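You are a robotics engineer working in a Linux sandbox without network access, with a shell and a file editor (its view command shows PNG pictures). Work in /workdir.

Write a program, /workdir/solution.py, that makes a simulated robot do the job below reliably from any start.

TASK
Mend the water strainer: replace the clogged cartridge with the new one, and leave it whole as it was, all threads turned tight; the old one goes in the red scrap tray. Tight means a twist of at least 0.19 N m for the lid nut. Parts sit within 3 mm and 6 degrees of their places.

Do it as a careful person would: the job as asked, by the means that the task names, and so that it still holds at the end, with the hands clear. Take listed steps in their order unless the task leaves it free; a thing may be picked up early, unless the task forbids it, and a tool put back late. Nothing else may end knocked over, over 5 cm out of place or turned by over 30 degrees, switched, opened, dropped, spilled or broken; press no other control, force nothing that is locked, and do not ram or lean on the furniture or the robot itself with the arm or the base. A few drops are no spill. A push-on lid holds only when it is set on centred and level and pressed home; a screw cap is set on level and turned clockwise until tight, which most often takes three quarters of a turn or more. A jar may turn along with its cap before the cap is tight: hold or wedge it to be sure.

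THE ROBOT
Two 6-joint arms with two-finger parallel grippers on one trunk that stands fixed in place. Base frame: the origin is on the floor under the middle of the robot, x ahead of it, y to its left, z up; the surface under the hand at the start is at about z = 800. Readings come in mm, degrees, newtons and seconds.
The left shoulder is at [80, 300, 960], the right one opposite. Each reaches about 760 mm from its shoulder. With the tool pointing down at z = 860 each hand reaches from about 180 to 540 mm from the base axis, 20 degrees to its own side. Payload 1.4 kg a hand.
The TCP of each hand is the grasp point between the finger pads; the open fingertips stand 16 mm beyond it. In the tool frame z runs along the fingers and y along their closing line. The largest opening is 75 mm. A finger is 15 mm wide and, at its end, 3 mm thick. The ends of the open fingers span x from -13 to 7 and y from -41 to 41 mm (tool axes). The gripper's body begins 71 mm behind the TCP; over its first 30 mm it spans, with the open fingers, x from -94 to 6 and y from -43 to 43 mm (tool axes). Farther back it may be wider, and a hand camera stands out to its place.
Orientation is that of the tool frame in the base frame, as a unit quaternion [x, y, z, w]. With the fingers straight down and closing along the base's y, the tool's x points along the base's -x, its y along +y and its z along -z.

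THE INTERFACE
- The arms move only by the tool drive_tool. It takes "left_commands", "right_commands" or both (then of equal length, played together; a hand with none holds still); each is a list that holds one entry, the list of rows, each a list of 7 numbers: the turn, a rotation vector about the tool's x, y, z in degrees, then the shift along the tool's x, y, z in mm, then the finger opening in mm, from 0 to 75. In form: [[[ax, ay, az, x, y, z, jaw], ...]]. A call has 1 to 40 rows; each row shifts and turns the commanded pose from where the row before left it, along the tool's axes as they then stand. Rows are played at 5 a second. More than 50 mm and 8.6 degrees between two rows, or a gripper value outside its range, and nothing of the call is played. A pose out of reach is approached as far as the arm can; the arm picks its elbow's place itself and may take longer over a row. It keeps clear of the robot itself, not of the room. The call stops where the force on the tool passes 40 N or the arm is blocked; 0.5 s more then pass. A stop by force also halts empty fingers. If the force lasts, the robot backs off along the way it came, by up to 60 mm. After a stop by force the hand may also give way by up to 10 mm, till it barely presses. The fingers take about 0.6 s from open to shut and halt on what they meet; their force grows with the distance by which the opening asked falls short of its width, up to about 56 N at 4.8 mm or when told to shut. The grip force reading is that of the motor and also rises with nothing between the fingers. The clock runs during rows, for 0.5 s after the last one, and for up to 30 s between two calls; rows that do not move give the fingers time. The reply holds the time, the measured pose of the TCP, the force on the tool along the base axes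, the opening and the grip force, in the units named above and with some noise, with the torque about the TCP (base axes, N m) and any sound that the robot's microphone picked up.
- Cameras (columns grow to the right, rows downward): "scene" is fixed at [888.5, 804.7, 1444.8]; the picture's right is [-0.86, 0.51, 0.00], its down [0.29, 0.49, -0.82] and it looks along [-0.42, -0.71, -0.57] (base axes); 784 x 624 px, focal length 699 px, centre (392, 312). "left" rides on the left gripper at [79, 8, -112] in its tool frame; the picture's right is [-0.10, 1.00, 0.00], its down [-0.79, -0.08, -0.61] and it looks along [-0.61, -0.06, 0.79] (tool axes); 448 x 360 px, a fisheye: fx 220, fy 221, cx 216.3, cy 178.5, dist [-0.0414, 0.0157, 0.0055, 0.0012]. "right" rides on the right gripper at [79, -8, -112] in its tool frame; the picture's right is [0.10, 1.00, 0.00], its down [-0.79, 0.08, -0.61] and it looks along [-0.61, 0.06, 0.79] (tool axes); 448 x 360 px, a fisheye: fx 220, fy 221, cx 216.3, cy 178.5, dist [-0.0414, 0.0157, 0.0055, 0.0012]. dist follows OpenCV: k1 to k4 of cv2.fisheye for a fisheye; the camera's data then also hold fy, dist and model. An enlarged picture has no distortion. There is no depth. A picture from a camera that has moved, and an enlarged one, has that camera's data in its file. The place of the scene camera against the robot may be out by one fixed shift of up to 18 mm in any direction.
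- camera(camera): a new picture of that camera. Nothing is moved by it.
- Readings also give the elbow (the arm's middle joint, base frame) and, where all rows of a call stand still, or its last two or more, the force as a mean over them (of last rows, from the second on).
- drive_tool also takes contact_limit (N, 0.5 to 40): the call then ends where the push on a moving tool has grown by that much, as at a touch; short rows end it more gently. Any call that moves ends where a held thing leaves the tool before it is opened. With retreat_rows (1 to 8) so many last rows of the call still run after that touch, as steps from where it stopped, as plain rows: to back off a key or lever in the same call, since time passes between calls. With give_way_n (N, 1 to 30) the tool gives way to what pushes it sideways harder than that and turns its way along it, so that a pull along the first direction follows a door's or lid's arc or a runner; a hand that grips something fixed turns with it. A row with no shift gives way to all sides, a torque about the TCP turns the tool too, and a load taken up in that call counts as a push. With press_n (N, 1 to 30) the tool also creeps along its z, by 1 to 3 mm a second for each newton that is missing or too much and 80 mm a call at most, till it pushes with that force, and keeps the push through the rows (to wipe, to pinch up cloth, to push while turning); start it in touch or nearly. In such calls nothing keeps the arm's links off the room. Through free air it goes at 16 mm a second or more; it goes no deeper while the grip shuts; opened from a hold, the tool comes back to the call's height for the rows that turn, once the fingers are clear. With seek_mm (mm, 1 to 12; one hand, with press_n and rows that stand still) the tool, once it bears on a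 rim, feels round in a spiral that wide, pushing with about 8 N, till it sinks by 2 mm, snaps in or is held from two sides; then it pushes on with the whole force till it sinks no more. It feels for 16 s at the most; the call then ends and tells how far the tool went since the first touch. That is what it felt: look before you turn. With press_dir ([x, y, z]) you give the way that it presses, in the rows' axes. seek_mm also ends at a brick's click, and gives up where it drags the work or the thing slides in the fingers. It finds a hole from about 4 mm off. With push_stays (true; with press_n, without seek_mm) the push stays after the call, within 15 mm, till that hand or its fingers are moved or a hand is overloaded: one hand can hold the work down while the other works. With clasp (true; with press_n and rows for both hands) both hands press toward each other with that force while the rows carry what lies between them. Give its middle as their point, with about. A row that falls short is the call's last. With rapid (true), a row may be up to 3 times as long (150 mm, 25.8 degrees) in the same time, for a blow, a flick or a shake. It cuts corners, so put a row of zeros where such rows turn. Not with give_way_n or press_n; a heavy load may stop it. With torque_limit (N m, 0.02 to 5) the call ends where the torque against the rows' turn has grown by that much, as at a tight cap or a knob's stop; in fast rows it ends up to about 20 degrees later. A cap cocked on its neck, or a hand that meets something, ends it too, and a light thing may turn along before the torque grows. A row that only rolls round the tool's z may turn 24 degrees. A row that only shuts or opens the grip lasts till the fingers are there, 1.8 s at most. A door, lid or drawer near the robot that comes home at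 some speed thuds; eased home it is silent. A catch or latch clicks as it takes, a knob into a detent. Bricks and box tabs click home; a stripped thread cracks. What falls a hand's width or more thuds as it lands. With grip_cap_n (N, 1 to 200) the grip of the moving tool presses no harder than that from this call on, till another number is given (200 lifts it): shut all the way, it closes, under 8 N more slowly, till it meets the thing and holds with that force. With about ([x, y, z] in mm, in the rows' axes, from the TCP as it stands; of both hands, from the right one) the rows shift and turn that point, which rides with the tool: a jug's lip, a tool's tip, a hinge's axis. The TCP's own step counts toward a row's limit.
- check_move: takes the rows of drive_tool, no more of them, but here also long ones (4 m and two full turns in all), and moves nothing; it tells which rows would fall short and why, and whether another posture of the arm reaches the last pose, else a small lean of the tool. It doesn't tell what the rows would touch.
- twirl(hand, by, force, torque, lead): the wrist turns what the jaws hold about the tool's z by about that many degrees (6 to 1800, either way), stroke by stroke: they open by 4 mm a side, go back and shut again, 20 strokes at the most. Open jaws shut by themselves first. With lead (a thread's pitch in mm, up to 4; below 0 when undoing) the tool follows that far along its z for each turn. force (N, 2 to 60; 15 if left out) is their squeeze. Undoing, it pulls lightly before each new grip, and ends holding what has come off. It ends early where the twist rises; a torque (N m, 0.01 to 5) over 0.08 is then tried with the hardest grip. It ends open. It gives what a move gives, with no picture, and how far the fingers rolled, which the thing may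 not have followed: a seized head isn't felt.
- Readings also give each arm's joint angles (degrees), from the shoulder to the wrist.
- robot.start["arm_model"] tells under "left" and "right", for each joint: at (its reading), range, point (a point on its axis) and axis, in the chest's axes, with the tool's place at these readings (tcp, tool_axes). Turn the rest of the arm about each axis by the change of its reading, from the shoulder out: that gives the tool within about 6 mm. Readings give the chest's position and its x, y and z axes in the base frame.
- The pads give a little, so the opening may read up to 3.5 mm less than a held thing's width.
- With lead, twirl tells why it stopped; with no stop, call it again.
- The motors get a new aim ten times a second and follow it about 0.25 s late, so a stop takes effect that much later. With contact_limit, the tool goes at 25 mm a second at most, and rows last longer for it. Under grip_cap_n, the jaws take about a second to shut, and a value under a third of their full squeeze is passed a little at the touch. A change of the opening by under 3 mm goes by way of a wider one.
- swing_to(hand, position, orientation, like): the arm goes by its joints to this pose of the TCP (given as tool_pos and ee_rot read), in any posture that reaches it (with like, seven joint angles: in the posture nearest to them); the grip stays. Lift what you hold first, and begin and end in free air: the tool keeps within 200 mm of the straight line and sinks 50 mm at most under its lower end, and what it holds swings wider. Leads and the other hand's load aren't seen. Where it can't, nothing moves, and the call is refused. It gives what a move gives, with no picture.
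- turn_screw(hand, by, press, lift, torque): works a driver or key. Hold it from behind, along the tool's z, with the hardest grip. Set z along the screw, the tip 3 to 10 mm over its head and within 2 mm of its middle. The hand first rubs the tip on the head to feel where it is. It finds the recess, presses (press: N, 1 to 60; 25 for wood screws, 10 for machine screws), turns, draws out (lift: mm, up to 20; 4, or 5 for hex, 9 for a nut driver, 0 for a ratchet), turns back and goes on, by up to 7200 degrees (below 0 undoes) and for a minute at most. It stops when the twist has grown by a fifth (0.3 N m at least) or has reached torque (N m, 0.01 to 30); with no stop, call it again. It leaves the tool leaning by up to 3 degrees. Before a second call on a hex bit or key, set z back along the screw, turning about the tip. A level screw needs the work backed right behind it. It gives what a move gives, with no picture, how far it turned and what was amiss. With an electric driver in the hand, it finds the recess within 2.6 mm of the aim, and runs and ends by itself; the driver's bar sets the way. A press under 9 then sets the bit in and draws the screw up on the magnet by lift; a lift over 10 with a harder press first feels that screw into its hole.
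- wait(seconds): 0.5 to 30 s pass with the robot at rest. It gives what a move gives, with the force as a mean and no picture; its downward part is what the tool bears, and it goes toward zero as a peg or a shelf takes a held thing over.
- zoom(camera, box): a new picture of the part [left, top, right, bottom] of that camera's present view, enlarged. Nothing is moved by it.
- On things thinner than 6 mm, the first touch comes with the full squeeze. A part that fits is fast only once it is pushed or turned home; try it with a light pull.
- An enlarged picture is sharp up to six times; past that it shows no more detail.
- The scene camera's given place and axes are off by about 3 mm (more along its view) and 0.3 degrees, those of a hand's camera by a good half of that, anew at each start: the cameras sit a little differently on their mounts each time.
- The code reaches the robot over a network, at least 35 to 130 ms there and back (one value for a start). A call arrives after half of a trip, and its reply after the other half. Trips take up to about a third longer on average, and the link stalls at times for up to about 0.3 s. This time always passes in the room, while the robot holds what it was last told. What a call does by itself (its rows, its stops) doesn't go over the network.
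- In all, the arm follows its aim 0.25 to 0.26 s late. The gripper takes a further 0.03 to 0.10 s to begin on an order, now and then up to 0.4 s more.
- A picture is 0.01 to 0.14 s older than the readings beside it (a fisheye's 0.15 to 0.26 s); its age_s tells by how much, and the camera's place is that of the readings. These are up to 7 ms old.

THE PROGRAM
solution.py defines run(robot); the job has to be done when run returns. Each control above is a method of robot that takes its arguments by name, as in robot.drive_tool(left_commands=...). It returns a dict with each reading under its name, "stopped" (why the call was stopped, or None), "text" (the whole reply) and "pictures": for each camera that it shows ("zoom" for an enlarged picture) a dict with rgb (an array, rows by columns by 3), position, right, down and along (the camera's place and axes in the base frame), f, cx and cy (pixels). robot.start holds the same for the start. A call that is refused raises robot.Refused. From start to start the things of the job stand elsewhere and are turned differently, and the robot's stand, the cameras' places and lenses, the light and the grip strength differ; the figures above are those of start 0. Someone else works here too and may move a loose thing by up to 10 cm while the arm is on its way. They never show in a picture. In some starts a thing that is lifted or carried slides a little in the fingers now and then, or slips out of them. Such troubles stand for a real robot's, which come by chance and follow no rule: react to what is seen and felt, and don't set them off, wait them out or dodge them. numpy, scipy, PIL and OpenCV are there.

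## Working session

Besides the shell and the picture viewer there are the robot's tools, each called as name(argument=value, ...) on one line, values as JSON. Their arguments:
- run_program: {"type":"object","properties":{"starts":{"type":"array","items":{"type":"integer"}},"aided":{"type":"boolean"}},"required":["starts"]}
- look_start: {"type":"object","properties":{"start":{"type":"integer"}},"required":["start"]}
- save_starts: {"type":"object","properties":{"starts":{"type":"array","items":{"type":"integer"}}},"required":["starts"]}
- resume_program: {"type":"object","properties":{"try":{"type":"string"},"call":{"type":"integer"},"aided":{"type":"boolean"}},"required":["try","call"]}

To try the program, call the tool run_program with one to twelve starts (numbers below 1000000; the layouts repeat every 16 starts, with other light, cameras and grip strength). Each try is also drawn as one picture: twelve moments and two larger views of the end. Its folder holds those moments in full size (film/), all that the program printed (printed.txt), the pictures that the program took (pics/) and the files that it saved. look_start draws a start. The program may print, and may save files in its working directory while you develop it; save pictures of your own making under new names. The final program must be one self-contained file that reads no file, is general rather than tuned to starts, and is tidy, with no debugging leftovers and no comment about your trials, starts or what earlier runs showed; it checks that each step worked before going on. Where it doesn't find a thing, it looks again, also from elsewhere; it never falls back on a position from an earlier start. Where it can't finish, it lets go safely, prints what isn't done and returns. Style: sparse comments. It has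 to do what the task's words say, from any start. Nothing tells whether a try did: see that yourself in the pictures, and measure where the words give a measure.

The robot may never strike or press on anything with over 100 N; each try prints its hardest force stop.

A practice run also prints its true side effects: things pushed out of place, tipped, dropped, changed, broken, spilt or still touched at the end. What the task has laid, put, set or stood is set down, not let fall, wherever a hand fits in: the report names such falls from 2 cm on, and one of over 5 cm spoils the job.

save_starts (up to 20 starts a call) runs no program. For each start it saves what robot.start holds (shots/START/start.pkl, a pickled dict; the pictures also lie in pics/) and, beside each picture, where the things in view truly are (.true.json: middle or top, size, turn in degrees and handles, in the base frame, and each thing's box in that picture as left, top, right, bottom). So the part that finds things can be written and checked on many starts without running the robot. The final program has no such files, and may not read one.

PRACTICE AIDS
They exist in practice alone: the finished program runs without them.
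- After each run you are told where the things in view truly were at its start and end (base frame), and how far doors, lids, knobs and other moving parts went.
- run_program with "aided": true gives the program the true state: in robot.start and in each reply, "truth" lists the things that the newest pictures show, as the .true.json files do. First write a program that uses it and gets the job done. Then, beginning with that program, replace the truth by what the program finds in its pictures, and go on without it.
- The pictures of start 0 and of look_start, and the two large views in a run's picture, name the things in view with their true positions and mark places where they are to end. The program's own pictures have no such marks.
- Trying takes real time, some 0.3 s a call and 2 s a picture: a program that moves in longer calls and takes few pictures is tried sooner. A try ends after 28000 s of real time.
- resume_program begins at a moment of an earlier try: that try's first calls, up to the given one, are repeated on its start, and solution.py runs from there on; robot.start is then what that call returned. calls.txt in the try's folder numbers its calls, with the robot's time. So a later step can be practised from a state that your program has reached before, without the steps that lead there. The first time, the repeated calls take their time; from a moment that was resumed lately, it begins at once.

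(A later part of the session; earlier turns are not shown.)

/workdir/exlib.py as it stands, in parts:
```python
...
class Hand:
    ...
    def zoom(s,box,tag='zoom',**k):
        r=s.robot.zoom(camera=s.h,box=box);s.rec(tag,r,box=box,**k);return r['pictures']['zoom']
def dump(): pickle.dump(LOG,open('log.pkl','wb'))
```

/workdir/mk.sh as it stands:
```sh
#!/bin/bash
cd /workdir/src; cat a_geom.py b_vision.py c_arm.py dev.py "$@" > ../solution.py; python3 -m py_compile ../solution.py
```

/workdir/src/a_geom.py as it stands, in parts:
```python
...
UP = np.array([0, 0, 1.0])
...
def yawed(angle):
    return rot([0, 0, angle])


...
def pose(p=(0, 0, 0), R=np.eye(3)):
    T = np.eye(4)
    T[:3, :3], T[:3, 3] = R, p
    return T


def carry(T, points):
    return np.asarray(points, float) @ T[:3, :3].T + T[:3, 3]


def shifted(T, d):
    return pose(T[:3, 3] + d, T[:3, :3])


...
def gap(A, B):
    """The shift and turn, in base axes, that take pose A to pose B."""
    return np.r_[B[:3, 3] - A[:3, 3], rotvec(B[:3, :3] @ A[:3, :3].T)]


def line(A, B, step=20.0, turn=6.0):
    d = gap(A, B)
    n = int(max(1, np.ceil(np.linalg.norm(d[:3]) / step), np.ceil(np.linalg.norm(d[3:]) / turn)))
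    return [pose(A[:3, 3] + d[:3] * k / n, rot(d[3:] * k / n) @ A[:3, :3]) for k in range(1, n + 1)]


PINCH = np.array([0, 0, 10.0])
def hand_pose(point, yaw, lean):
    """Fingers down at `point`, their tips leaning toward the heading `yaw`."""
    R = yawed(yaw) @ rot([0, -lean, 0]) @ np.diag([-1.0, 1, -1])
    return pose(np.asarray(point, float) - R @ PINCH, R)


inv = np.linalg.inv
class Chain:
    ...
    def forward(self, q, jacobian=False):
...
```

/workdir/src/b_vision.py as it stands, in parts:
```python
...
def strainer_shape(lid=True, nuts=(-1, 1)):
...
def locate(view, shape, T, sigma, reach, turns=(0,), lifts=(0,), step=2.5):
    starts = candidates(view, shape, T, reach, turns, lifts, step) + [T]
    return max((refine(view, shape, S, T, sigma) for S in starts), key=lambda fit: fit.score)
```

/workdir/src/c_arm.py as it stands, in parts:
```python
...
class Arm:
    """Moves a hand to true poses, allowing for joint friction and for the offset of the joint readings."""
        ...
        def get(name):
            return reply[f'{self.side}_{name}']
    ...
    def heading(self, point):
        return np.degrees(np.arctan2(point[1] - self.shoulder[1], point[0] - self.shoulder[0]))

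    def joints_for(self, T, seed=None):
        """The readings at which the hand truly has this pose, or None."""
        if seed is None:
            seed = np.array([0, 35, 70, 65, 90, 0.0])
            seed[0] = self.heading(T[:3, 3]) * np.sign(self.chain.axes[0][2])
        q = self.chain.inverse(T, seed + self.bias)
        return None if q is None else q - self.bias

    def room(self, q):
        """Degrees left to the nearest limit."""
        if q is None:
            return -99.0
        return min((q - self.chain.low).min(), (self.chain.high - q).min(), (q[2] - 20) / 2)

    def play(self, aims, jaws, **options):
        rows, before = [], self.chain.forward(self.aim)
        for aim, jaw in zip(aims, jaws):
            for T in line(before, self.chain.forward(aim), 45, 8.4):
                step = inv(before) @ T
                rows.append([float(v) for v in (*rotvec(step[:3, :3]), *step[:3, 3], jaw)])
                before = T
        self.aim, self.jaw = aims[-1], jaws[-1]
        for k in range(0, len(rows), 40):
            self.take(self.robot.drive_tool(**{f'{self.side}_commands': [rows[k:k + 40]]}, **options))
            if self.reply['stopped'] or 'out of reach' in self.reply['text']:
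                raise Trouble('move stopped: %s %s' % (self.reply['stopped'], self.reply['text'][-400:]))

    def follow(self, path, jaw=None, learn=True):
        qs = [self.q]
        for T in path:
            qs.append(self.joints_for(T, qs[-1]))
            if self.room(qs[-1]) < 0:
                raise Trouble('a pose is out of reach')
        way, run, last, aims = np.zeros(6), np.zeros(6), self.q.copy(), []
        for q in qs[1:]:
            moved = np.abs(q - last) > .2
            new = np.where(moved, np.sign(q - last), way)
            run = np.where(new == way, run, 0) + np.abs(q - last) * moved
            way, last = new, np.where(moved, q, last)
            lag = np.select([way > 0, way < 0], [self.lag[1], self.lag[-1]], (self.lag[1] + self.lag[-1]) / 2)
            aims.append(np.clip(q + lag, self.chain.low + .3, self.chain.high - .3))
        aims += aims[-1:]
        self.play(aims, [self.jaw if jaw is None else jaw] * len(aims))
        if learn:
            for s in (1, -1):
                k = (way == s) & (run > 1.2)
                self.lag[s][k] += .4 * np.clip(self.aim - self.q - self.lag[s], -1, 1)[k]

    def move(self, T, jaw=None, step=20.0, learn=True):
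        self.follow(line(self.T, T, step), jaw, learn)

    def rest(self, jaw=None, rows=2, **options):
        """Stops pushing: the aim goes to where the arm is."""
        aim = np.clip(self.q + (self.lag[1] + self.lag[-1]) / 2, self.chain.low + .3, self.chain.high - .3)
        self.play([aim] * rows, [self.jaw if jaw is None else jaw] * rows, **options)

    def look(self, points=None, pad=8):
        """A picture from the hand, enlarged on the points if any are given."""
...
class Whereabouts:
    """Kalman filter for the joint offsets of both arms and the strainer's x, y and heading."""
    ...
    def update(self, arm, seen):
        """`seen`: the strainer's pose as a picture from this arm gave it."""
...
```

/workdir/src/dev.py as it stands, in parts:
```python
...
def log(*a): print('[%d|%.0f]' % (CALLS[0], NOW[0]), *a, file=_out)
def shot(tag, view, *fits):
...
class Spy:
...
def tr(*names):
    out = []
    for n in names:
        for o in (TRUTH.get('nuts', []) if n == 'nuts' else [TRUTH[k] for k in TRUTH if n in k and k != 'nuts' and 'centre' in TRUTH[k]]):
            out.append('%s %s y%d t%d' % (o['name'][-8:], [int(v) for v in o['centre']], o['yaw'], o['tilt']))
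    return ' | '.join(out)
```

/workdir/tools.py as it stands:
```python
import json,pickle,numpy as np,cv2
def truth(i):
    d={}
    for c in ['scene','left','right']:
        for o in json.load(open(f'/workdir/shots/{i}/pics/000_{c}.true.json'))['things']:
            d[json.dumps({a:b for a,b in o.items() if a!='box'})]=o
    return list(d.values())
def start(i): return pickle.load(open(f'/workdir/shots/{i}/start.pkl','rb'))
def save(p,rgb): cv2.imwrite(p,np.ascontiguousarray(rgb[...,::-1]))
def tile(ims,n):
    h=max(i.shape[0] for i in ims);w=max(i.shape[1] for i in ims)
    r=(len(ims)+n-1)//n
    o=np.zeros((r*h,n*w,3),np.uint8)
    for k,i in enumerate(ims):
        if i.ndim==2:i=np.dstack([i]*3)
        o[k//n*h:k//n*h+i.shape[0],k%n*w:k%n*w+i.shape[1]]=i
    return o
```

```bash
cd /workdir && ls runs; cat runs/008*/out.txt | cut -c1-220; cat runs/008*/calls.txt | head -30 | cut -c1-200; python3 -c "
from tools import *
for o in truth(0): print(o)
"
```

```text
002_start0
004_start0
004_start14
004_start9
005_start0
006_start0
007_start0
008_start0
[2|3] sight 0.82 [ 3.2  0.2  1.5 -0.7 -1.5  1.1]
[2|3]   bias [-0.5  0.8 -0.7  0.9 -1.4 -0.2] [ 377.5 -102.4  -75.9]
[4|7] sight 0.82 [-0.9 -0.4  0.5  0.5  0.3 -1.1]
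[4|7]   bias [-0.3  0.5 -0.3  0.8 -0.9  0.7] [ 376.7 -103.2  -77.7]
[6|12] sight 0.91 [-5.5 -0.1  0.5  0.5  1.4  2.1]
[6|12]   bias [-0.5  0.7 -0.6  0.3 -0.6 -1. ] [ 376.2 -104.4  -74.1]
[9|17] sight 0.82 [ 3.6 -0.2 -1.5 -0.1 -0.6 -1.3]
[9|17]   bias [-0.4  0.1  0.   0.5 -0.9 -1.9] [ 374.7 -105.7  -74.5]
[9|17] down [-0.9 -3.4 60. ]
[11|20] grip [-0.7 -3.6 60.1] 24.0 56.2 [-0.2 -0.7  0.6]
[12|22]   t [-39.  30.  -9.] [-0.  -0.  -0.3 -1.2  0.1 -1.1] lid nut [365, -50, 858] y-77 t0 | lid nut [391, -159, 858] y-76 t0 | ner body [378, -104, 830] y-77 t0
[13|22]   t [-28.  15. -12.] [-0.1 -0.1 -1.2 -1.3  0.1 -1. ] lid nut [365, -50, 858] y-77 t0 | lid nut [391, -159, 858] y-75 t0 | ner body [378, -104, 830] y-77 t0
[14|23]   t [-21.  19.  -7.] [-0.1 -0.1 -0.1 -1.4  0.2 -1.1] lid nut [365, -50, 858] y-77 t0 | lid nut [391, -159, 858] y-73 t0 | ner body [378, -104, 830] y-77 t0
[15|24]   t [-27.  26.  -4.] [-0.1 -0.1 -0.1 -1.4  0.2 -1. ] lid nut [365, -50, 858] y-77 t0 | lid nut [391, -159, 858] y-72 t0 | ner body [378, -104, 830] y-77 t0
[16|25]   t [-23.  19.  -8.] [-0.1 -0.1 -0.2 -1.4  0.1 -1.2] lid nut [365, -50, 858] y-77 t0 | lid nut [391, -159, 858] y-70 t0 | ner body [378, -104, 830] y-77 t0
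[17|26]   t [-20.  17.  -2.] [-0.1 -0.1 -0.2 -1.4  0.1 -0.9] lid nut [365, -50, 858] y-77 t0 | lid nut [391, -159, 858] y-69 t0 | ner body [378, -104, 830] y-77 t0
[18|27]   t [-22.  14.  -6.] [-0.1 -0.1 -0.2 -1.4  0.1 -1.1] lid nut [365, -50, 858] y-77 t0 | lid nut [391, -159, 858] y-67 t0 | ner body [378, -104, 830] y-77 t0
[19|28]   t [-19.  12.  -9.] [-0.  -0.1 -0.2 -1.4  0.3 -1. ] lid nut [365, -50, 858] y-77 t0 | lid nut [391, -159, 858] y-66 t0 | ner body [378, -104, 830] y-77 t0
[20|32] turned [ 1.9 -0.8 60.2] [-0.3 -1.7  0.4] [ 7. 39. -5.] [ 0.7 -0.1 -0.2  0.7 -0.3 -1.5] lid nut [365, -50, 858] y-77 t0 | lid nut [391, -159, 858] y21 t0 | ner body [378, -104, 831] y-77 t0
[23|36] back [-0.5  1.5 60.1] lid nut [365, -50, 858] y-77 t0 | lid nut [391, -159, 858] y21 t0
[25|39] grip [ 1.2 -1.4 60. ] 23.7 56.0 [-2.3 -0.5  0.4]
[26|43] turned [-0.   0.9 60.5] [3.2 0.  2.5] [11. 49. -5.] [ 0.6 -0.1 -0.1  1.2 -0.  -1.7] lid nut [365, -50, 858] y-77 t0 | lid nut [391, -159, 859] y119 t0 | ner body [378, -104, 831] y-77 t0
[29|48] back [-0.5 -0.3 60.2] lid nut [365, -50, 858] y-77 t0 | lid nut [391, -159, 859] y120 t0
[31|50] grip [-0.  -2.5 60.1] 23.5 55.7 [-1.2 -0.7 -1.2]
[32|54] turned [ 0.7  0.3 60.9] [ 1.6 -1.6  0.6] [ 6. 32. -8.] [ 0.6 -1.3 -0.2  1.1 -0.1 -1.2] lid nut [365, -50, 858] y-77 t0 | lid nut [391, -159, 859] y-141 t0 | ner body [378, -104, 831] y-77 t0
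[35|58] back [-0.3 -0.6 60.7] lid nut [365, -50, 858] y-77 t0 | lid nut [391, -159, 859] y-140 t0
[37|61] grip [-0.1 -2.3 60.4] 23.6 55.8 [-0.5 -0.2  0.3]
[38|65] turned [ 0.6  0.5 60.8] [ 0.6 -1.9  1.2] [ 16.  48. -11.] [ 0.7 -0.2 -0.   1.1  0.1 -1.3] lid nut [365, -50, 858] y-77 t0 | lid nut [391, -159, 859] y-41 t0 | ner body [378, -104, 831] y-77 t0
[41|70] back [-1.2  0.5 60.9] lid nut [365, -50, 858] y-77 t0 | lid nut [391, -159, 859] y-41 t0
[43|72] grip [-0.5 -2.1 60.7] 23.6 55.8 [-0.1  0.6  0.5]
[44|76] turned [ 0.9  0.3 60.9] [ 0.2 -1.8  1.7] [ 20.  27. -13.] [ 0.6 -0.2 -0.   1.  -0.3 -1.3] lid nut [365, -50, 858] y-77 t0 | lid nut [391, -159, 859] y59 t0 | ner body [378, -104, 830] y-77 t0
[47|81] back [ 0.7  1.6 60.8] lid nut [365, -50, 858] y-77 t0 | lid nut [391, -159, 859] y59 t0
[49|83] grip [ 0.9 -0.8 60.7] 23.6 56.2 [-0.6 -0.8 -0.4]
[50|87] turned [-1.   1.6 61.2] [ 0.  -1.5  1.1] [ 17.  48. -10.] [ 0.6 -0.3  0.2  1.3  0.2 -1.7] lid nut [365, -50, 858] y-77 t0 | lid nut [391, -159, 860] y158 t0 | ner body [378, -104, 831] y-77 t0
[53|92] back [-0.5  1.6 61.4] lid nut [365, -50, 858] y-77 t0 | lid nut [391, -159, 860] y159 t0
[55|94] grip [ 0.6 -1.1 60.9] 23.3 56.0 [-0.6  0.9  1.5]
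[56|98] turned [-0.4  1.4 61.6] [3.2 0.5 0.3] [ 7. 41. -8.] [ 0.5 -1.3 -0.1  1.7 -0.1 -1.5] lid nut [365, -50, 858] y-77 t0 | lid nut [391, -159, 860] y-101 t0 | ner body [378, -104, 831] y-77 t0
[59|103] back [-0.4 -0.8 61.4] lid nut [365, -50, 858] y-77 t0 | lid nut [391, -159, 860] y-101 t0
[61|105] grip [-0.7 -2.5 61. ] 23.5 56.6 [0.7 0.  2.1]
[62|109] turned [ 0.9  0.2 61.3] [ 1.2 -1.3  2.1] [22. 48. -5.] [ 0.5 -0.4 -0.   1.3 -0.4 -1.6] lid nut [365, -50, 858] y-77 t0 | lid nut [391, -159, 860] y-2 t0 | ner body [378, -104, 831] y-77 t0
[65|114] back [-0.8  0.9 61.2] lid nut [365, -50, 858] y-77 t0 | lid nut [391, -159, 860] y-2 t0
[67|116] grip [-0.  -1.9 61.1] 23.3 55.6 [-0.5 -0.3  2.2]
[68|120] turned [ 0.2  0.9 61.4] [ 2.  -0.1  3.3] [ 14.  47. -10.] [ 0.6 -0.3 -0.   1.5 -0.2 -1.7] lid nut [365, -50, 858] y-77 t0 | lid nut [391, -159, 860] y98 t0 | ner body [378, -104, 831] y-77 t0
[71|125] back [-0.   0.1 61.8] lid nut [365, -50, 858] y-77 t0 | lid nut [391, -159, 860] y98 t0
[73|127] grip [-0.1 -1.6 61.3] 23.5 56.0 [ 1.1 -0.7  2.5]
[74|131] turned [ 0.   0.9 61.9] [ 2.6 -0.4  0.8] [15. 44. -4.] [ 0.6 -1.2 -0.2  1.7  0.  -1.3] lid nut [365, -50, 858] y-77 t0 | lid nut [391, -159, 861] y-163 t0 | ner body [378, -104, 831] y-77 t0
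[77|136] back [-0.8  1.4 62.5] lid nut [365, -50, 858] y-77 t0 | lid nut [391, -159, 861] y-161 t0
[79|138] grip [-0.1 -1.6 62.1] 23.7 55.2 [1.  0.4 2.5]
[80|142] turned [ 0.1  0.8 62.5] [ 2.7 -1.   3.5] [ 15.  45. -11.] [ 0.6 -0.2 -0.2  1.8 -0.2 -1.7] lid nut [365, -50, 858] y-77 t0 | lid nut [391, -159, 861] y-62 t0 | ner body [378, -104, 831] y-77 t0
[83|147] back [-1.1  2.3 62.4] lid nut [365, -50, 858] y-77 t0 | lid nut [391, -159, 861] y-61 t0
[85|150] grip [-0.1 -1.5 62.2] 23.4 56.1 [ 0.3 -0.9  2.7]
[86|153] turned [-0.2  1.  62.3] [ 0.8 -2.1  3.4] [ 13.  29. -10.] [ 0.5 -0.2 -0.2  2.2 -0.3 -1.6] lid nut [365, -50, 858] y-77 t0 | lid nut [391, -159, 861] y38 t0 | ner body [378, -104, 830] y-77 t0
[89|158] back [-0.9  1.3 62.1] lid nut [365, -50, 858] y-77 t0 | lid nut [391, -159, 861] y38 t0
[91|160] grip [ 0.  -1.5 61.8] 23.4 56.2 [-0.2  0.   2.2]
[92|164] turned [-0.2  1.  62.2] [ 1.1 -1.2  3.8] [16. 38. -5.] [ 0.5 -0.3 -0.1  2.4 -0.2 -1.7] lid nut [365, -50, 858] y-77 t0 | lid nut [391, -159, 862] y138 t0 | ner body [378, -104, 831] y-77 t0
[95|169] back [-1.6  0.1 62.4] lid nut [365, -50, 858] y-77 t0 | lid nut [391, -159, 862] y138 t0
[97|172] grip [-1.3 -2.4 62. ] 23.7 55.7 [-0.3 -0.5  2.4]
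[98|176] turned [ 1.1  0.1 62.8] [ 2.3 -1.   1. ] [14. 34. -8.] [ 0.6 -1.3 -0.4  2.7 -0.4 -1.4] lid nut [365, -50, 858] y-77 t0 | lid nut [391, -159, 862] y-123 t0 | ner body [378, -104, 831] y-77 t0
[101|181] back [ 0.3 -2.4 62.7] lid nut [365, -50, 858] y-77 t0 | lid nut [391, -159, 862] y-122 t0
1 2.9 s drive_tool
2 3.0 s zoom
3 6.6 s drive_tool
4 6.6 s zoom
5 11.5 s drive_tool
6 11.6 s zoom
7 16.1 s drive_tool
8 17.4 s drive_tool
9 17.5 s zoom
10 19.5 s drive_tool
11 20.5 s drive_tool
12 21.5 s drive_tool
13 22.4 s drive_tool
14 23.4 s drive_tool
15 24.4 s drive_tool
16 25.4 s drive_tool
17 26.4 s drive_tool
18 27.3 s drive_tool
19 28.3 s drive_tool
20 31.5 s drive_tool
21 31.6 s zoom
22 32.8 s drive_tool
23 36.4 s drive_tool
24 37.8 s drive_tool
25 38.8 s drive_tool
26 42.6 s drive_tool
27 42.6 s zoom
28 43.9 s drive_tool
29 47.5 s drive_tool
30 48.9 s drive_tool
{'name': 'strainer body', 'centre': [378.0, -104.0, 830.0], 'size': [200.0, 52.0, 61.0], 'yaw': -77.0, 'tilt': 0, 'foot_top_z': [800.0, 861.0], 'box': [233, 107, 343, 155]}
{'name': 'new cartridge', 'centre': [478.0, -89.0, 825.0], 'size': [32.0, 32.0, 50.0], 'yaw': 152.0, 'tilt': 0, 'foot_top_z': [800.0, 850.0]}
{'name': 'strainer lid', 'centre': [378.0, -104.0, 854.0], 'size': [140.0, 52.0, 24.0], 'yaw': -77.0, 'tilt': 0, 'foot_top_z': [842.0, 866.0], 'box': [252, 117, 337, 162]}
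{'name': 'lid nut', 'centre': [365.0, -50.0, 858.0], 'size': [25.0, 25.0, 16.0], 'yaw': -77.0, 'tilt': 0, 'foot_top_z': [850.0, 866.0], 'box': [321, 133, 337, 150]}
{'name': 'lid nut', 'centre': [391.0, -159.0, 858.0], 'size': [25.0, 25.0, 16.0], 'yaw': -77.0, 'tilt': 0, 'foot_top_z': [850.0, 866.0], 'box': [256, 141, 273, 158]}
{'name': 'red scrap tray', 'top': [418.0, 113.0, 804.0], 'size': [108.0, 108.0], 'yaw': -89.0}
{'name': 'strainer leaflet', 'centre': [383.0, 401.0, 933.0], 'size': [420.0, 193.0, 265.0], 'yaw': -92.0, 'tilt': 0, 'foot_top_z': [800.0, 1065.0], 'box': [371, 104, 460, 279]}
{'name': 'spares board', 'centre': [395.0, -372.0, 810.0], 'size': [200.0, 170.0, 20.0], 'yaw': -101.0, 'tilt': 0, 'foot_top_z': [800.0, 820.0], 'box': [75, 61, 202, 178]}
{'name': 'scrap tray', 'centre': [418.0, 113.0, 815.0], 'size': [120.0, 120.0, 30.0], 'yaw': -89.0, 'tilt': 0, 'foot_top_z': [800.0, 830.0], 'box': [338, 130, 399, 188]}
{'name': 'tool head', 'centre': [555.0, -304.0, 825.0], 'size': [66.0, 57.0, 185.0], 'yaw': 147.0, 'tilt': 83, 'foot_top_z': [776.0, 873.0], 'box': [156, 193, 220, 226]}
{'name': 'green sample pin', 'centre': [570.0, 229.0, 831.0], 'size': [12.0, 12.0, 18.0], 'yaw': -90.0, 'tilt': 0, 'foot_top_z': [822.0, 840.0]}
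{'name': 'yellow sample pin', 'centre': [548.0, 157.0, 831.0], 'size': [12.0, 12.0, 18.0], 'yaw': -90.0, 'tilt': 0, 'foot_top_z': [822.0, 840.0]}
{'name': 'silver sample puck', 'centre': [570.0, 250.0, 812.0], 'size': [67.0, 67.0, 25.0], 'yaw': -90.0, 'tilt': 0, 'foot_top_z': [800.0, 825.0], 'box': [364, 197, 386, 220]}
{'name': 'white sample pin', 'centre': [540.0, 133.0, 831.0], 'size': [12.0, 12.0, 18.0], 'yaw': -90.0, 'tilt': 0, 'foot_top_z': [822.0, 840.0]}
{'name': 'yellow sample pin', 'centre': [590.0, 243.0, 831.0], 'size': [12.0, 12.0, 18.0], 'yaw': -90.0, 'tilt': 0, 'foot_top_z': [822.0, 840.0]}
{'name': 'green sample pin', 'centre': [572.0, 157.0, 831.0], 'size': [12.0, 12.0, 18.0], 'yaw': -90.0, 'tilt': 0, 'foot_top_z': [822.0, 840.0]}
```

View /workdir/start0/pics/000_scene.png

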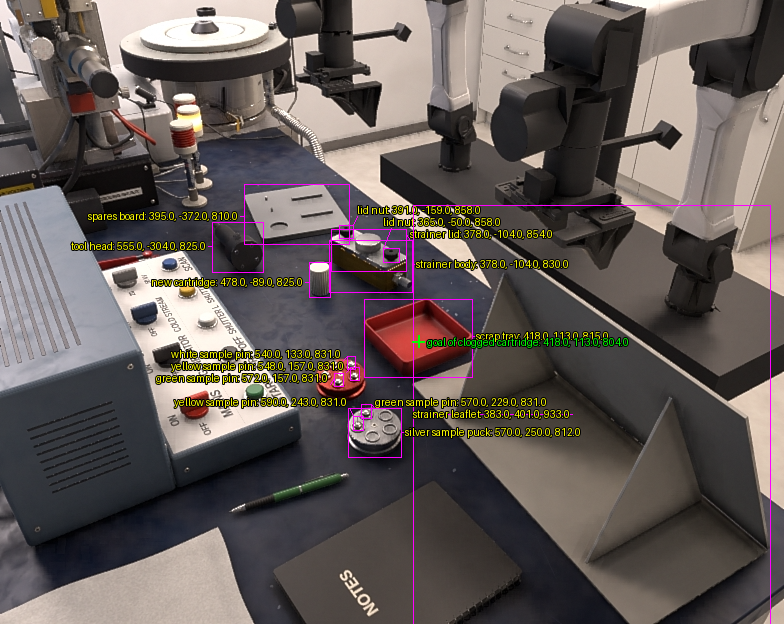

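```bash
cd /workdir && python3 -c "
from tools import *
ims=[cv2.imread(f'shots/{i}/pics/000_left.png')[...,::-1] for i in range(12)]
save('v/a.png',tile(ims,4))
"; ls runs/002*/pics | head -40; ls runs/00[4-7]*
```

```text
000_left.json
000_left.png
000_right.json
000_right.png
000_scene.json
000_scene.png
002_right.json
002_right.png
003_zoom.json
003_zoom.png
005_right.json
005_right.png
006_zoom.json
006_zoom.png
007_zoom.json
007_zoom.png
012_right.json
012_right.png
013_zoom.json
013_zoom.png
014_zoom.json
014_zoom.png
016_right.json
016_right.png
017_zoom.json
017_zoom.png
018_zoom.json
018_zoom.png
022_right.json
022_right.png
023_zoom.json
023_zoom.png
025_right.json
025_right.png
026_zoom.json
026_zoom.png
027_zoom.json
027_zoom.png
031_right.json
031_right.png
runs/004_start0:
calls.txt
film
film.png
log.pkl
pics
printed.txt
solution.py

runs/004_start14:
calls.txt
film
film.png
log.pkl
pics
printed.txt
solution.py

runs/004_start9:
calls.txt
film
film.png
log.pkl
pics
printed.txt
solution.py

runs/005_start0:
calls.txt
film
film.png
log.pkl
pics
printed.txt
solution.py

runs/006_start0:
calls.txt
film
film.png
out.txt
pics
printed.txt
solution.py

runs/007_start0:
calls.txt
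film
film.png
log.pkl
out.txt
pics
printed.txt
solution.py
```

View /workdir/v/a.png

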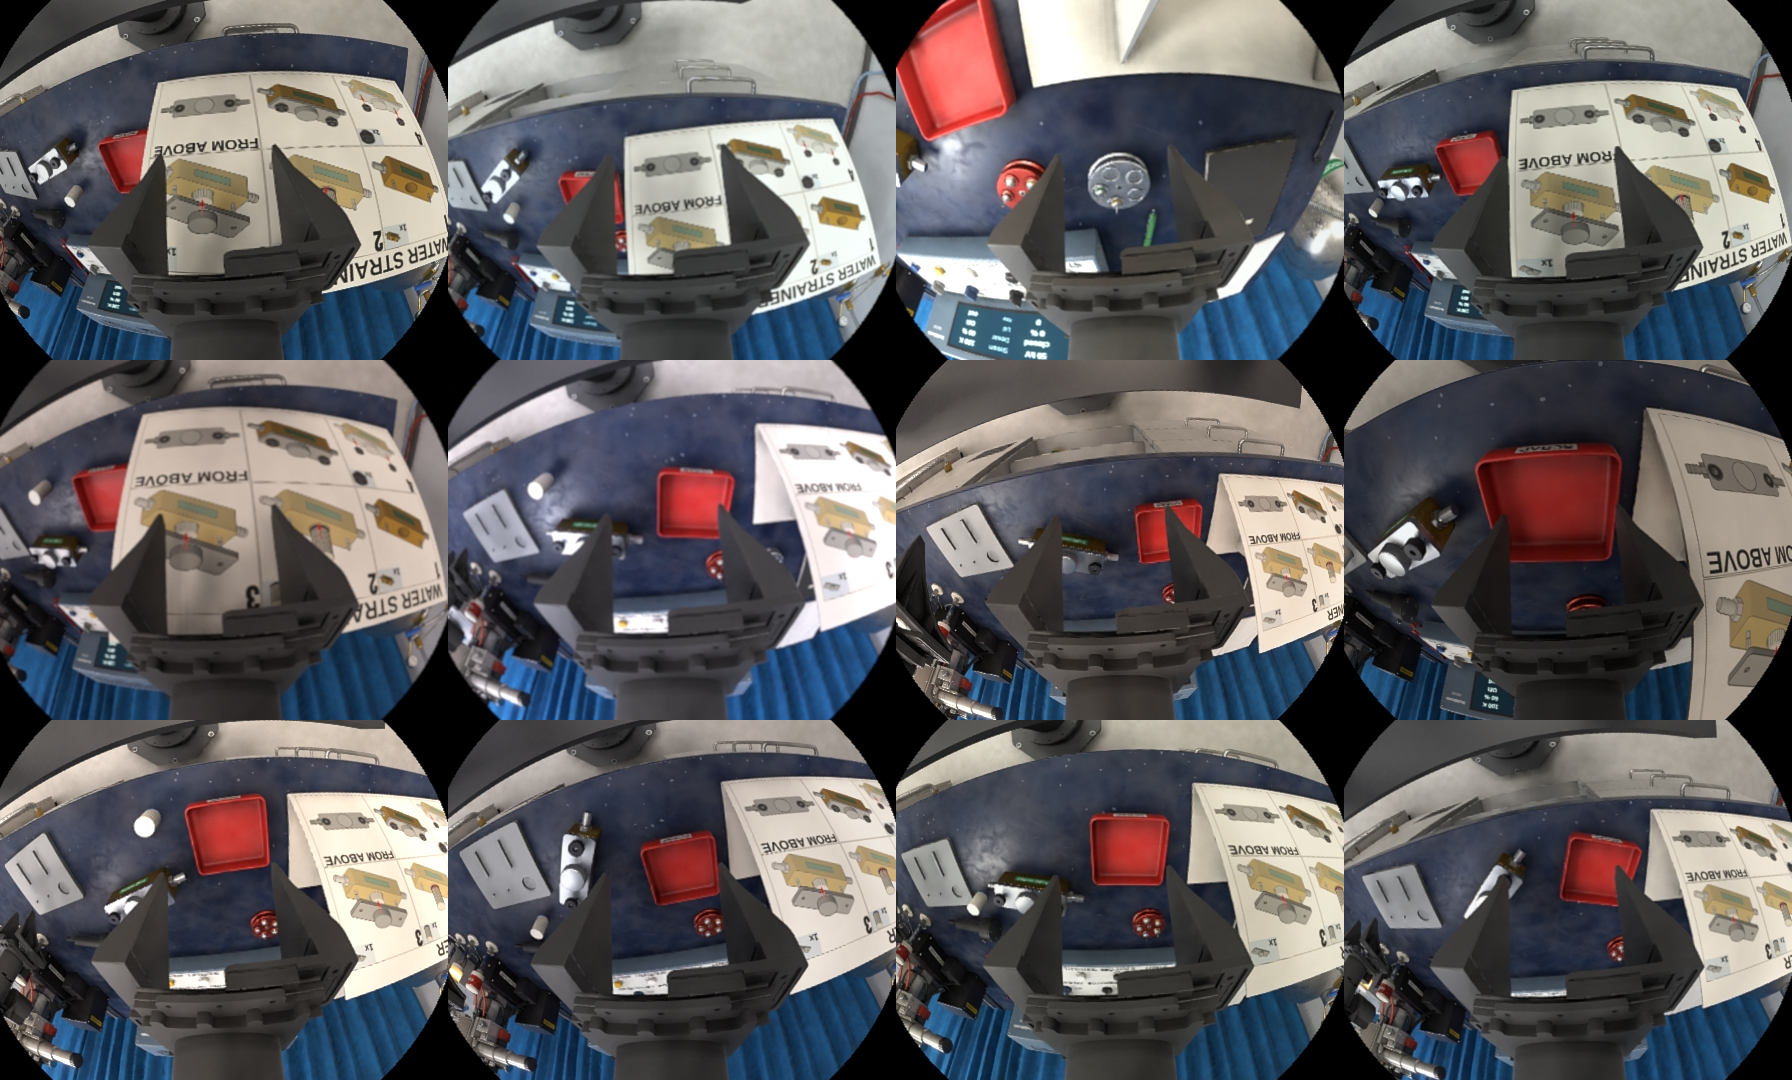

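```bash
cd /workdir && python3 - <<'E'
import re
s=open('src/c_arm.py').read()
s=s.replace("""            for T in line(before, self.chain.forward(aim), 45, 8.4):""","""            for T in line(before, self.chain.forward(aim), 45, 25 if options.get('rapid') else 8.4):""")
s=s.replace("""    def follow(self, path, jaw=None, learn=True):
        qs = [self.q]
        for T in path:""","""    def aims_for(self, path, q=None):
        qs = [self.q if q is None else q]
        for T in path:""")
s=s.replace("""        way, run, last, aims = np.zeros(6), np.zeros(6), self.q.copy(), []""","""        way, run, last, aims = np.zeros(6), np.zeros(6), qs[0].copy(), []""")
s=s.replace("""        aims += aims[-1:]
        self.play(aims, [self.jaw if jaw is None else jaw] * len(aims))""","""        return aims, way, run, qs[-1]

    def follow(self, path, jaw=None, learn=True, **options):
        aims, way, run, _ = self.aims_for(path)
        aims += aims[-1:]
        self.play(aims, [self.jaw if jaw is None else jaw] * len(aims), **options)""")
open('src/c_arm.py','w').write(s)
E
cat > src/x2.py <<'E'

def box_points(T, hx, hy, z0, z1): return carry(T, [[x, y, z] for x in (-hx, hx) for y in (-hy, hy) for z in (z0, z1)])
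def run(robot):
    robot = Spy(robot)
    for box in ([150, 70, 300, 220], [255, 60, 405, 210], [290, 120, 440, 270], [150, 140, 300, 290]):
        if robot.start['left_tool_pos'][1] > 280: robot.zoom(camera='left', box=box)
    b = TRUTH['strainer body']
    arms = [Arm(robot, 'right'), Arm(robot, 'left')]; A = arms[0]
    arms[1].move(hand_pose([240, 300, 1030], 0, 0), step=40)
    W = Whereabouts(arms, pose(b['centre'], yawed(b['yaw'])))
    LOG = []
    def sight(nuts, reach=8, **k):
        v = A.look(box_points(W.T, 72, 28, 0, 66))
        f = locate(v, strainer_shape(True, nuts), W.T, (15, 15, 15, 5, 5, 5), reach, **k)
        LOG.append((A.q.copy(), A.aim.copy(), inv(A.T) @ f.T, f.score, f.seen, A.force, A.torque)); pickle.dump((LOG, A.chain.__dict__, b), open('log.pkl', 'wb'))
        log('sight', '%.2f' % f.score, gap(W.T, f.T)); shot('s', v, f); W.update(A, f.T)
    c = lambda z: carry(W.T, [56, 0, z])
    h = A.heading(c(0))
    A.move(hand_pose(carry(W.T, [0, 0, 110]), h, 10)); sight((-1, 1), 30, turns=(-4, 0, 4), lifts=(-10, 0, 10))
    def arc(a, b, z0, z1=None, per=17):
        n = int(abs(b - a) / per) + 1
        z1 = z0 if z1 is None else z1
        return [hand_pose(c(z0 + (z1 - z0) * k / n), h + a + (b - a) * k / n, 10) for k in range(1, n + 1)]
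    A.move(hand_pose(c(90), h, 10), jaw=75); a = 0
    for d in (0, 33, 66, 100, 66, 33, 0, -33, -66, -100, -66, -33, 0, -100):
        A.follow(arc(a, d, 90), rapid=True); sight((-1, 1)); a = d
    log('  bias', A.bias, W.x)
    def err(): return carry(inv(W.T), carry(A.T, PINCH)) - [56, 0, 0]
    z = 60.5
    A.move(hand_pose(c(z), h - 100, 10), jaw=36, step=8); log('down', err())
    p0 = carry(W.T, [56, 0, 0])
    nut = lambda: min(TRUTH['nuts'], key=lambda o: np.hypot(*(o['centre'][:2] - p0[:2])))
    for k in range(22):
        t0 = time.time()
        aims, *_ = A.aims_for(arc(-100, 100, z, z + .55))
        A.play([A.aim] + aims, [0] * (len(aims) + 1), rapid=True)
        z += .55
        log('turned', err(), A.force, A.torque * 100, A.aim - A.q, nut()['centre'], nut()['yaw'], nut()['tilt'], tr('body'))
        if k >= 5:
            A.move(hand_pose(c(z + 5), h + 100, 10), learn=False)
            log('  pull', err(), A.force, nut()['centre'])
            if nut()['centre'][2] - 800 + 2.5 > z + 2 or err()[2] > z + 3.5: break
            A.rest()
        aims, *_ = A.aims_for(arc(100, -100, z, per=24))
        A.play([A.aim] + aims, [36] * (len(aims) + 1), rapid=True)
        log('back', err(), nut()['centre'], nut()['yaw'], '%.0f' % (time.time() - t0))
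    A.move(hand_pose(c(90), h + 100, 10), learn=False)
    A.follow(arc(100, 0, 90), rapid=True)
    shot('n', A.look(box_points(shifted(W.T, W.T[:3, 0] * 56), 25, 25, 45, 100)))
    log('end', A.width, tr('nuts', 'body'))
E
./mk.sh x2.py
```

```text
(no output)
```

run_program(starts=[0,9,14], aided=true)

```text
start 0: the program crashed; ended at 0 s after 4 calls; force stops 0; side effects: none; picture: runs/009_start0/film.png
truly, at the start (base frame, mm): strainer body middle [378.0, -104.0, 830.0], turned -77.0 degrees; new cartridge middle [478.0, -89.0, 825.0], turned 152.0 degrees; strainer lid middle [378.0, -104.0, 854.0], turned -77.0 degrees; lid nut middle [365.0, -50.0, 858.0], turned -77.0 degrees; lid nut middle [391.0, -159.0, 858.0], turned -77.0 degrees; red scrap tray top [418.0, 113.0, 804.0], turned -89.0 degrees; strainer leaflet middle [383.0, 401.0, 933.0], turned -92.0 degrees; spares board middle [395.0, -372.0, 810.0], turned -101.0 degrees; scrap tray middle [418.0, 113.0, 815.0], turned -89.0 degrees; tool head middle [555.0, -304.0, 825.0], turned 147.0 degrees; green sample pin middle [570.0, 229.0, 831.0], turned -90.0 degrees; yellow sample pin middle [548.0, 157.0, 831.0], turned -90.0 degrees; silver sample puck middle [570.0, 250.0, 812.0], turned -90.0 degrees; white sample pin middle [540.0, 133.0, 831.0], turned -90.0 degrees; yellow sample pin middle [590.0, 243.0, 831.0], turned -90.0 degrees; green sample pin middle [572.0, 157.0, 831.0], turned -90.0 degrees
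truly, at the end (base frame, mm): strainer body middle [378.0, -104.0, 830.0], turned -77.0 degrees; new cartridge middle [478.0, -89.0, 825.0], turned 152.0 degrees; strainer lid middle [378.0, -104.0, 854.0], turned -77.0 degrees; lid nut middle [365.0, -50.0, 858.0], turned -77.0 degrees; lid nut middle [391.0, -159.0, 858.0], turned -77.0 degrees; red scrap tray top [418.0, 113.0, 804.0], turned -89.0 degrees; strainer leaflet middle [383.0, 401.0, 933.0], turned -92.0 degrees; spares board middle [395.0, -372.0, 810.0], turned -101.0 degrees; scrap tray middle [418.0, 113.0, 815.0], turned -89.0 degrees; tool head middle [555.0, -304.0, 825.0], turned 147.0 degrees; green sample pin middle [570.0, 229.0, 831.0], turned -90.0 degrees; yellow sample pin middle [548.0, 157.0, 831.0], turned -90.0 degrees; silver sample puck middle [570.0, 250.0, 812.0], turned -90.0 degrees; white sample pin middle [540.0, 133.0, 831.0], turned -90.0 degrees; yellow sample pin middle [590.0, 243.0, 831.0], turned -90.0 degrees; green sample pin middle [572.0, 157.0, 831.0], turned -90.0 degrees
Traceback (most recent call last):
  File "solution.py", line 547, in run
    arms[1].move(hand_pose([240, 300, 1030], 0, 0), step=40)
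    ~~~~~~~~~~~~^^^^^^^^^^^^^^^^^^^^^^^^^^^^^^^^^^^^^^^^^^^^
  File "solution.py", line 448, in move
    self.follow(line(self.T, T, step), jaw, learn)
    ~~~~~~~~~~~^^^^^^^^^^^^^^^^^^^^^^^^^^^^^^^^^^^
  File "solution.py", line 439, in follow
    aims, way, run, _ = self.aims_for(path)
                        ~~~~~~~~~~~~~^^^^^^
  File "solution.py", line 427, in aims_for
    raise Trouble('a pose is out of reach')
<run_path>.Trouble: a pose is out of reach

start 9: the program crashed; ended at 0 s after 0 calls; force stops 0; side effects: none; picture: runs/009_start9/film.png
truly, at the start (base frame, mm): strainer body middle [361.0, 25.0, 830.0], turned -29.0 degrees; new cartridge middle [479.0, -139.0, 825.0], turned 15.0 degrees; strainer lid middle [361.0, 25.0, 854.0], turned -29.0 degrees; lid nut middle [312.0, 52.0, 858.0], turned -29.0 degrees; lid nut middle [410.0, -2.0, 858.0], turned -29.0 degrees; red scrap tray top [411.0, 198.0, 804.0], turned -88.0 degrees; spares board middle [328.0, -168.0, 810.0], turned -90.0 degrees; scrap tray middle [411.0, 198.0, 815.0], turned -88.0 degrees; white sample pin middle [540.0, 233.0, 831.0], turned -90.0 degrees; yellow sample pin middle [548.0, 257.0, 831.0], turned -90.0 degrees; red sample pin middle [560.0, 219.0, 831.0], turned -90.0 degrees; strainer leaflet middle [358.0, 495.0, 933.0], turned -88.0 degrees; red sample puck middle [560.0, 240.0, 812.0], turned -90.0 degrees; green sample pin middle [572.0, 257.0, 831.0], turned -90.0 degrees; blue sample pin middle [580.0, 233.0, 831.0], turned -90.0 degrees; tool head middle [555.0, -204.0, 825.0], turned 147.0 degrees
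truly, at the end (base frame, mm): strainer body middle [361.0, 25.0, 830.0], turned -29.0 degrees; new cartridge middle [479.0, -139.0, 825.0], turned 15.0 degrees; strainer lid middle [361.0, 25.0, 854.0], turned -29.0 degrees; lid nut middle [312.0, 52.0, 858.0], turned -29.0 degrees; lid nut middle [410.0, -2.0, 858.0], turned -29.0 degrees; red scrap tray top [411.0, 198.0, 804.0], turned -88.0 degrees; spares board middle [328.0, -168.0, 810.0], turned -90.0 degrees; scrap tray middle [411.0, 198.0, 815.0], turned -88.0 degrees; white sample pin middle [540.0, 233.0, 831.0], turned -90.0 degrees; yellow sample pin middle [548.0, 257.0, 831.0], turned -90.0 degrees; red sample pin middle [560.0, 219.0, 831.0], turned -90.0 degrees; strainer leaflet middle [358.0, 495.0, 933.0], turned -88.0 degrees; red sample puck middle [560.0, 240.0, 812.0], turned -90.0 degrees; green sample pin middle [572.0, 257.0, 831.0], turned -90.0 degrees; blue sample pin middle [580.0, 233.0, 831.0], turned -90.0 degrees; tool head middle [555.0, -204.0, 825.0], turned 147.0 degrees
Traceback (most recent call last):
  File "solution.py", line 547, in run
    arms[1].move(hand_pose([240, 300, 1030], 0, 0), step=40)
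    ~~~~~~~~~~~~^^^^^^^^^^^^^^^^^^^^^^^^^^^^^^^^^^^^^^^^^^^^
  File "solution.py", line 448, in move
    self.follow(line(self.T, T, step), jaw, learn)
    ~~~~~~~~~~~^^^^^^^^^^^^^^^^^^^^^^^^^^^^^^^^^^^
  File "solution.py", line 439, in follow
    aims, way, run, _ = self.aims_for(path)
                        ~~~~~~~~~~~~~^^^^^^
  File "solution.py", line 427, in aims_for
    raise Trouble('a pose is out of reach')
<run_path>.Trouble: a pose is out of reach

start 14: the program crashed; ended at 0 s after 0 calls; force stops 0; side effects: none; picture: runs/009_start14/film.png
truly, at the start (base frame, mm): strainer body middle [375.0, 6.0, 830.0], turned -107.0 degrees; new cartridge middle [464.0, 20.0, 825.0], turned 3.0 degrees; strainer lid middle [375.0, 6.0, 854.0], turned -107.0 degrees; lid nut middle [392.0, 60.0, 858.0], turned -107.0 degrees; lid nut middle [359.0, -47.0, 858.0], turned -107.0 degrees; red scrap tray top [341.0, 218.0, 804.0], turned -91.0 degrees; spares board middle [383.0, -274.0, 810.0], turned -103.0 degrees; left shutter lamp middle [552.0, -423.0, 885.0], turned -90.0 degrees; tool head middle [555.0, -204.0, 825.0], turned 147.0 degrees; x-ray lamp middle [514.0, -500.0, 885.0], turned -90.0 degrees; scrap tray middle [341.0, 218.0, 815.0], turned -91.0 degrees; right shutter lamp middle [499.0, -576.0, 885.0], turned -90.0 degrees; left mirror knob middle [640.0, -437.0, 1039.0], turned to 0.0 degrees (shut -150.0, open 150.0); scan button middle [688.0, -100.0, 863.0], slid to -0.0 (shut 0.0, open 3.0); white sample pin middle [540.0, 234.0, 831.0], turned -90.0 degrees; red sample pin middle [560.0, 219.0, 831.0], turned -90.0 degrees
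truly, at the end (base frame, mm): strainer body middle [375.0, 6.0, 830.0], turned -107.0 degrees; new cartridge middle [464.0, 20.0, 825.0], turned 3.0 degrees; strainer lid middle [375.0, 6.0, 854.0], turned -107.0 degrees; lid nut middle [392.0, 60.0, 858.0], turned -107.0 degrees; lid nut middle [359.0, -47.0, 858.0], turned -107.0 degrees; red scrap tray top [341.0, 218.0, 804.0], turned -91.0 degrees; spares board middle [383.0, -274.0, 810.0], turned -103.0 degrees; left shutter lamp middle [552.0, -423.0, 885.0], turned -90.0 degrees; tool head middle [555.0, -204.0, 825.0], turned 147.0 degrees; x-ray lamp middle [514.0, -500.0, 885.0], turned -90.0 degrees; scrap tray middle [341.0, 218.0, 815.0], turned -91.0 degrees; right shutter lamp middle [499.0, -576.0, 885.0], turned -90.0 degrees; left mirror knob middle [640.0, -437.0, 1039.0], turned to 0.0 degrees (shut -150.0, open 150.0); scan button middle [688.0, -100.0, 863.0], slid to -0.0 (shut 0.0, open 3.0); white sample pin middle [540.0, 234.0, 831.0], turned -90.0 degrees; red sample pin middle [560.0, 219.0, 831.0], turned -90.0 degrees
truly, parts that move: left mirror knob turns from -150 (shut) to 150 (open) degrees: 0 at the start, 0 to 0 on the way, 0 at the end; scan button slides from 0 (shut) to 3 (open) mm: -0 at the start, -0 to -0 on the way, -0 at the end
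Traceback (most recent call last):
  File "solution.py", line 547, in run
    arms[1].move(hand_pose([240, 300, 1030], 0, 0), step=40)
    ~~~~~~~~~~~~^^^^^^^^^^^^^^^^^^^^^^^^^^^^^^^^^^^^^^^^^^^^
  File "solution.py", line 448, in move
    self.follow(line(self.T, T, step), jaw, learn)
    ~~~~~~~~~~~^^^^^^^^^^^^^^^^^^^^^^^^^^^^^^^^^^^
  File "solution.py", line 439, in follow
    aims, way, run, _ = self.aims_for(path)
                        ~~~~~~~~~~~~~^^^^^^
  File "solution.py", line 427, in aims_for
    raise Trouble('a pose is out of reach')
<run_path>.Trouble: a pose is out of reach
```

```bash
cd /workdir && cat src/a_geom.py src/b_vision.py src/c_arm.py > lib.py && python3 - <<'E'
from lib import *
from tools import *
class R: start=start(0)
A=Arm(R,'left')
print(A.chain.low,A.chain.high,A.chain.q0)
for z in (980,1000,1020,1040):
  print(z,[(x,round(A.room(A.joints_for(hand_pose([x,300,z],0,0))))) for x in (200,240,270,300,330)])
ims=[cv2.imread(f'runs/009_start0/pics/00{i}_zoom.png')[...,::-1][::-1,::-1] for i in range(1,5)]
save('v/a.png',tile([cv2.resize(i,(700,700),interpolation=cv2.INTER_CUBIC) for i in ims],2))
E
```

```text
[-148.  -88.    2.  -88.    2. -118.] [173. 118. 175.  88. 178. 118.] [ 0.37  4.44 88.74 86.32 89.28 -0.6 ]
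980 [(200, 7), (240, 9), (270, 10), (300, 10), (330, 10)]
1000 [(200, 3), (240, 5), (270, 6), (300, 6), (330, 5)]
1020 [(200, -2), (240, 0), (270, 1), (300, 1), (330, 0)]
1040 [(200, -6), (240, -4), (270, -4), (300, -4), (330, -5)]
```

View /workdir/v/a.png

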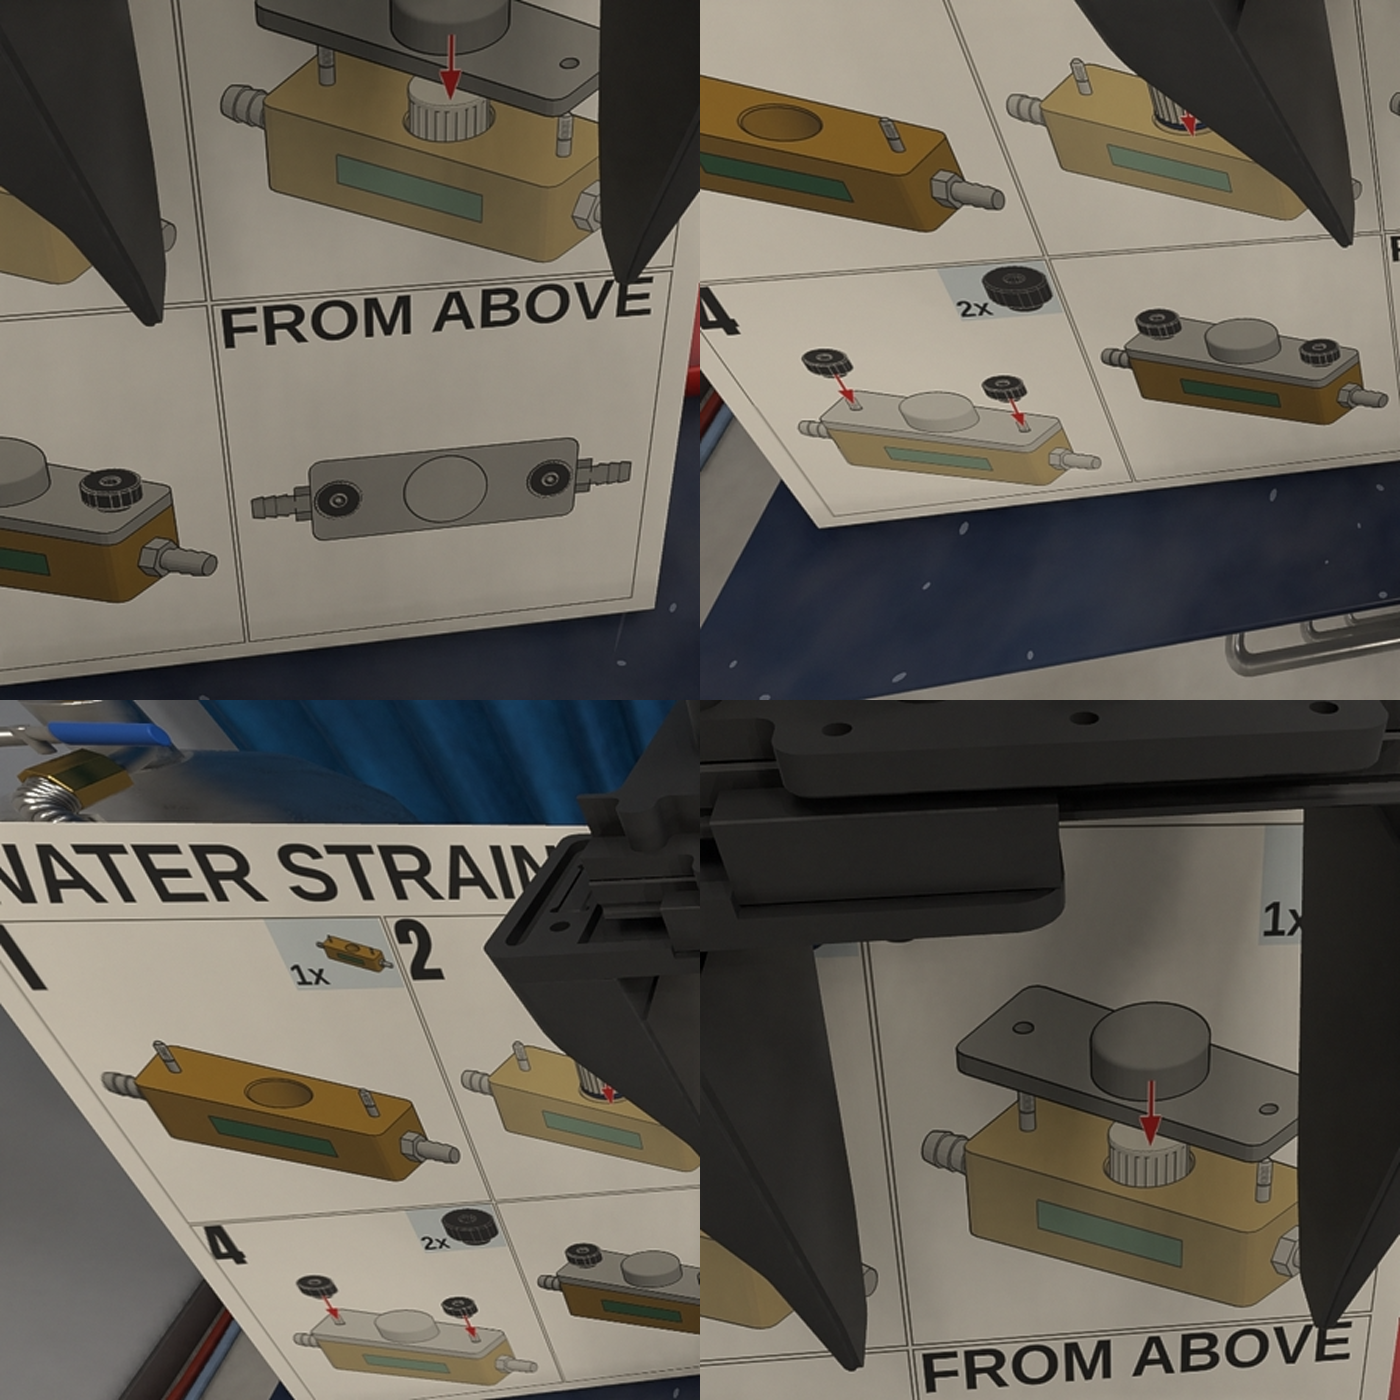

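```bash
cd /workdir && sed -i 's/hand_pose(\[240, 300, 1030\], 0, 0)/hand_pose([250, 300, 1005], 0, 0)/; /for box in/d; /robot.zoom(camera=.left/d' src/x2.py && ./mk.sh x2.py && python3 - <<'E'
from lib import *
from tools import *
for i in (0,9,14):
    class R: start=start(i)
    A=Arm(R,'right'); b=[o for o in truth(i) if o['name']=='strainer body'][0]
    T=pose([*b['centre'][:2],800],yawed(b['yaw'])); c=carry(T,[56,0,0]); h=A.heading(c)
    print(i,[[round(A.room(A.joints_for(hand_pose(c+UP*z,h+d,10)))) for d in (-100,-50,0,50,100)] for z in (60,90)])
E
```

```text
0 [[20, 39, 41, 39, 20], [20, 33, 36, 33, 20]]
9 [[17, 22, 22, 22, 17], [10, 19, 19, 19, 10]]
14 [[20, 36, 36, 36, 20], [20, 30, 33, 30, 20]]
```

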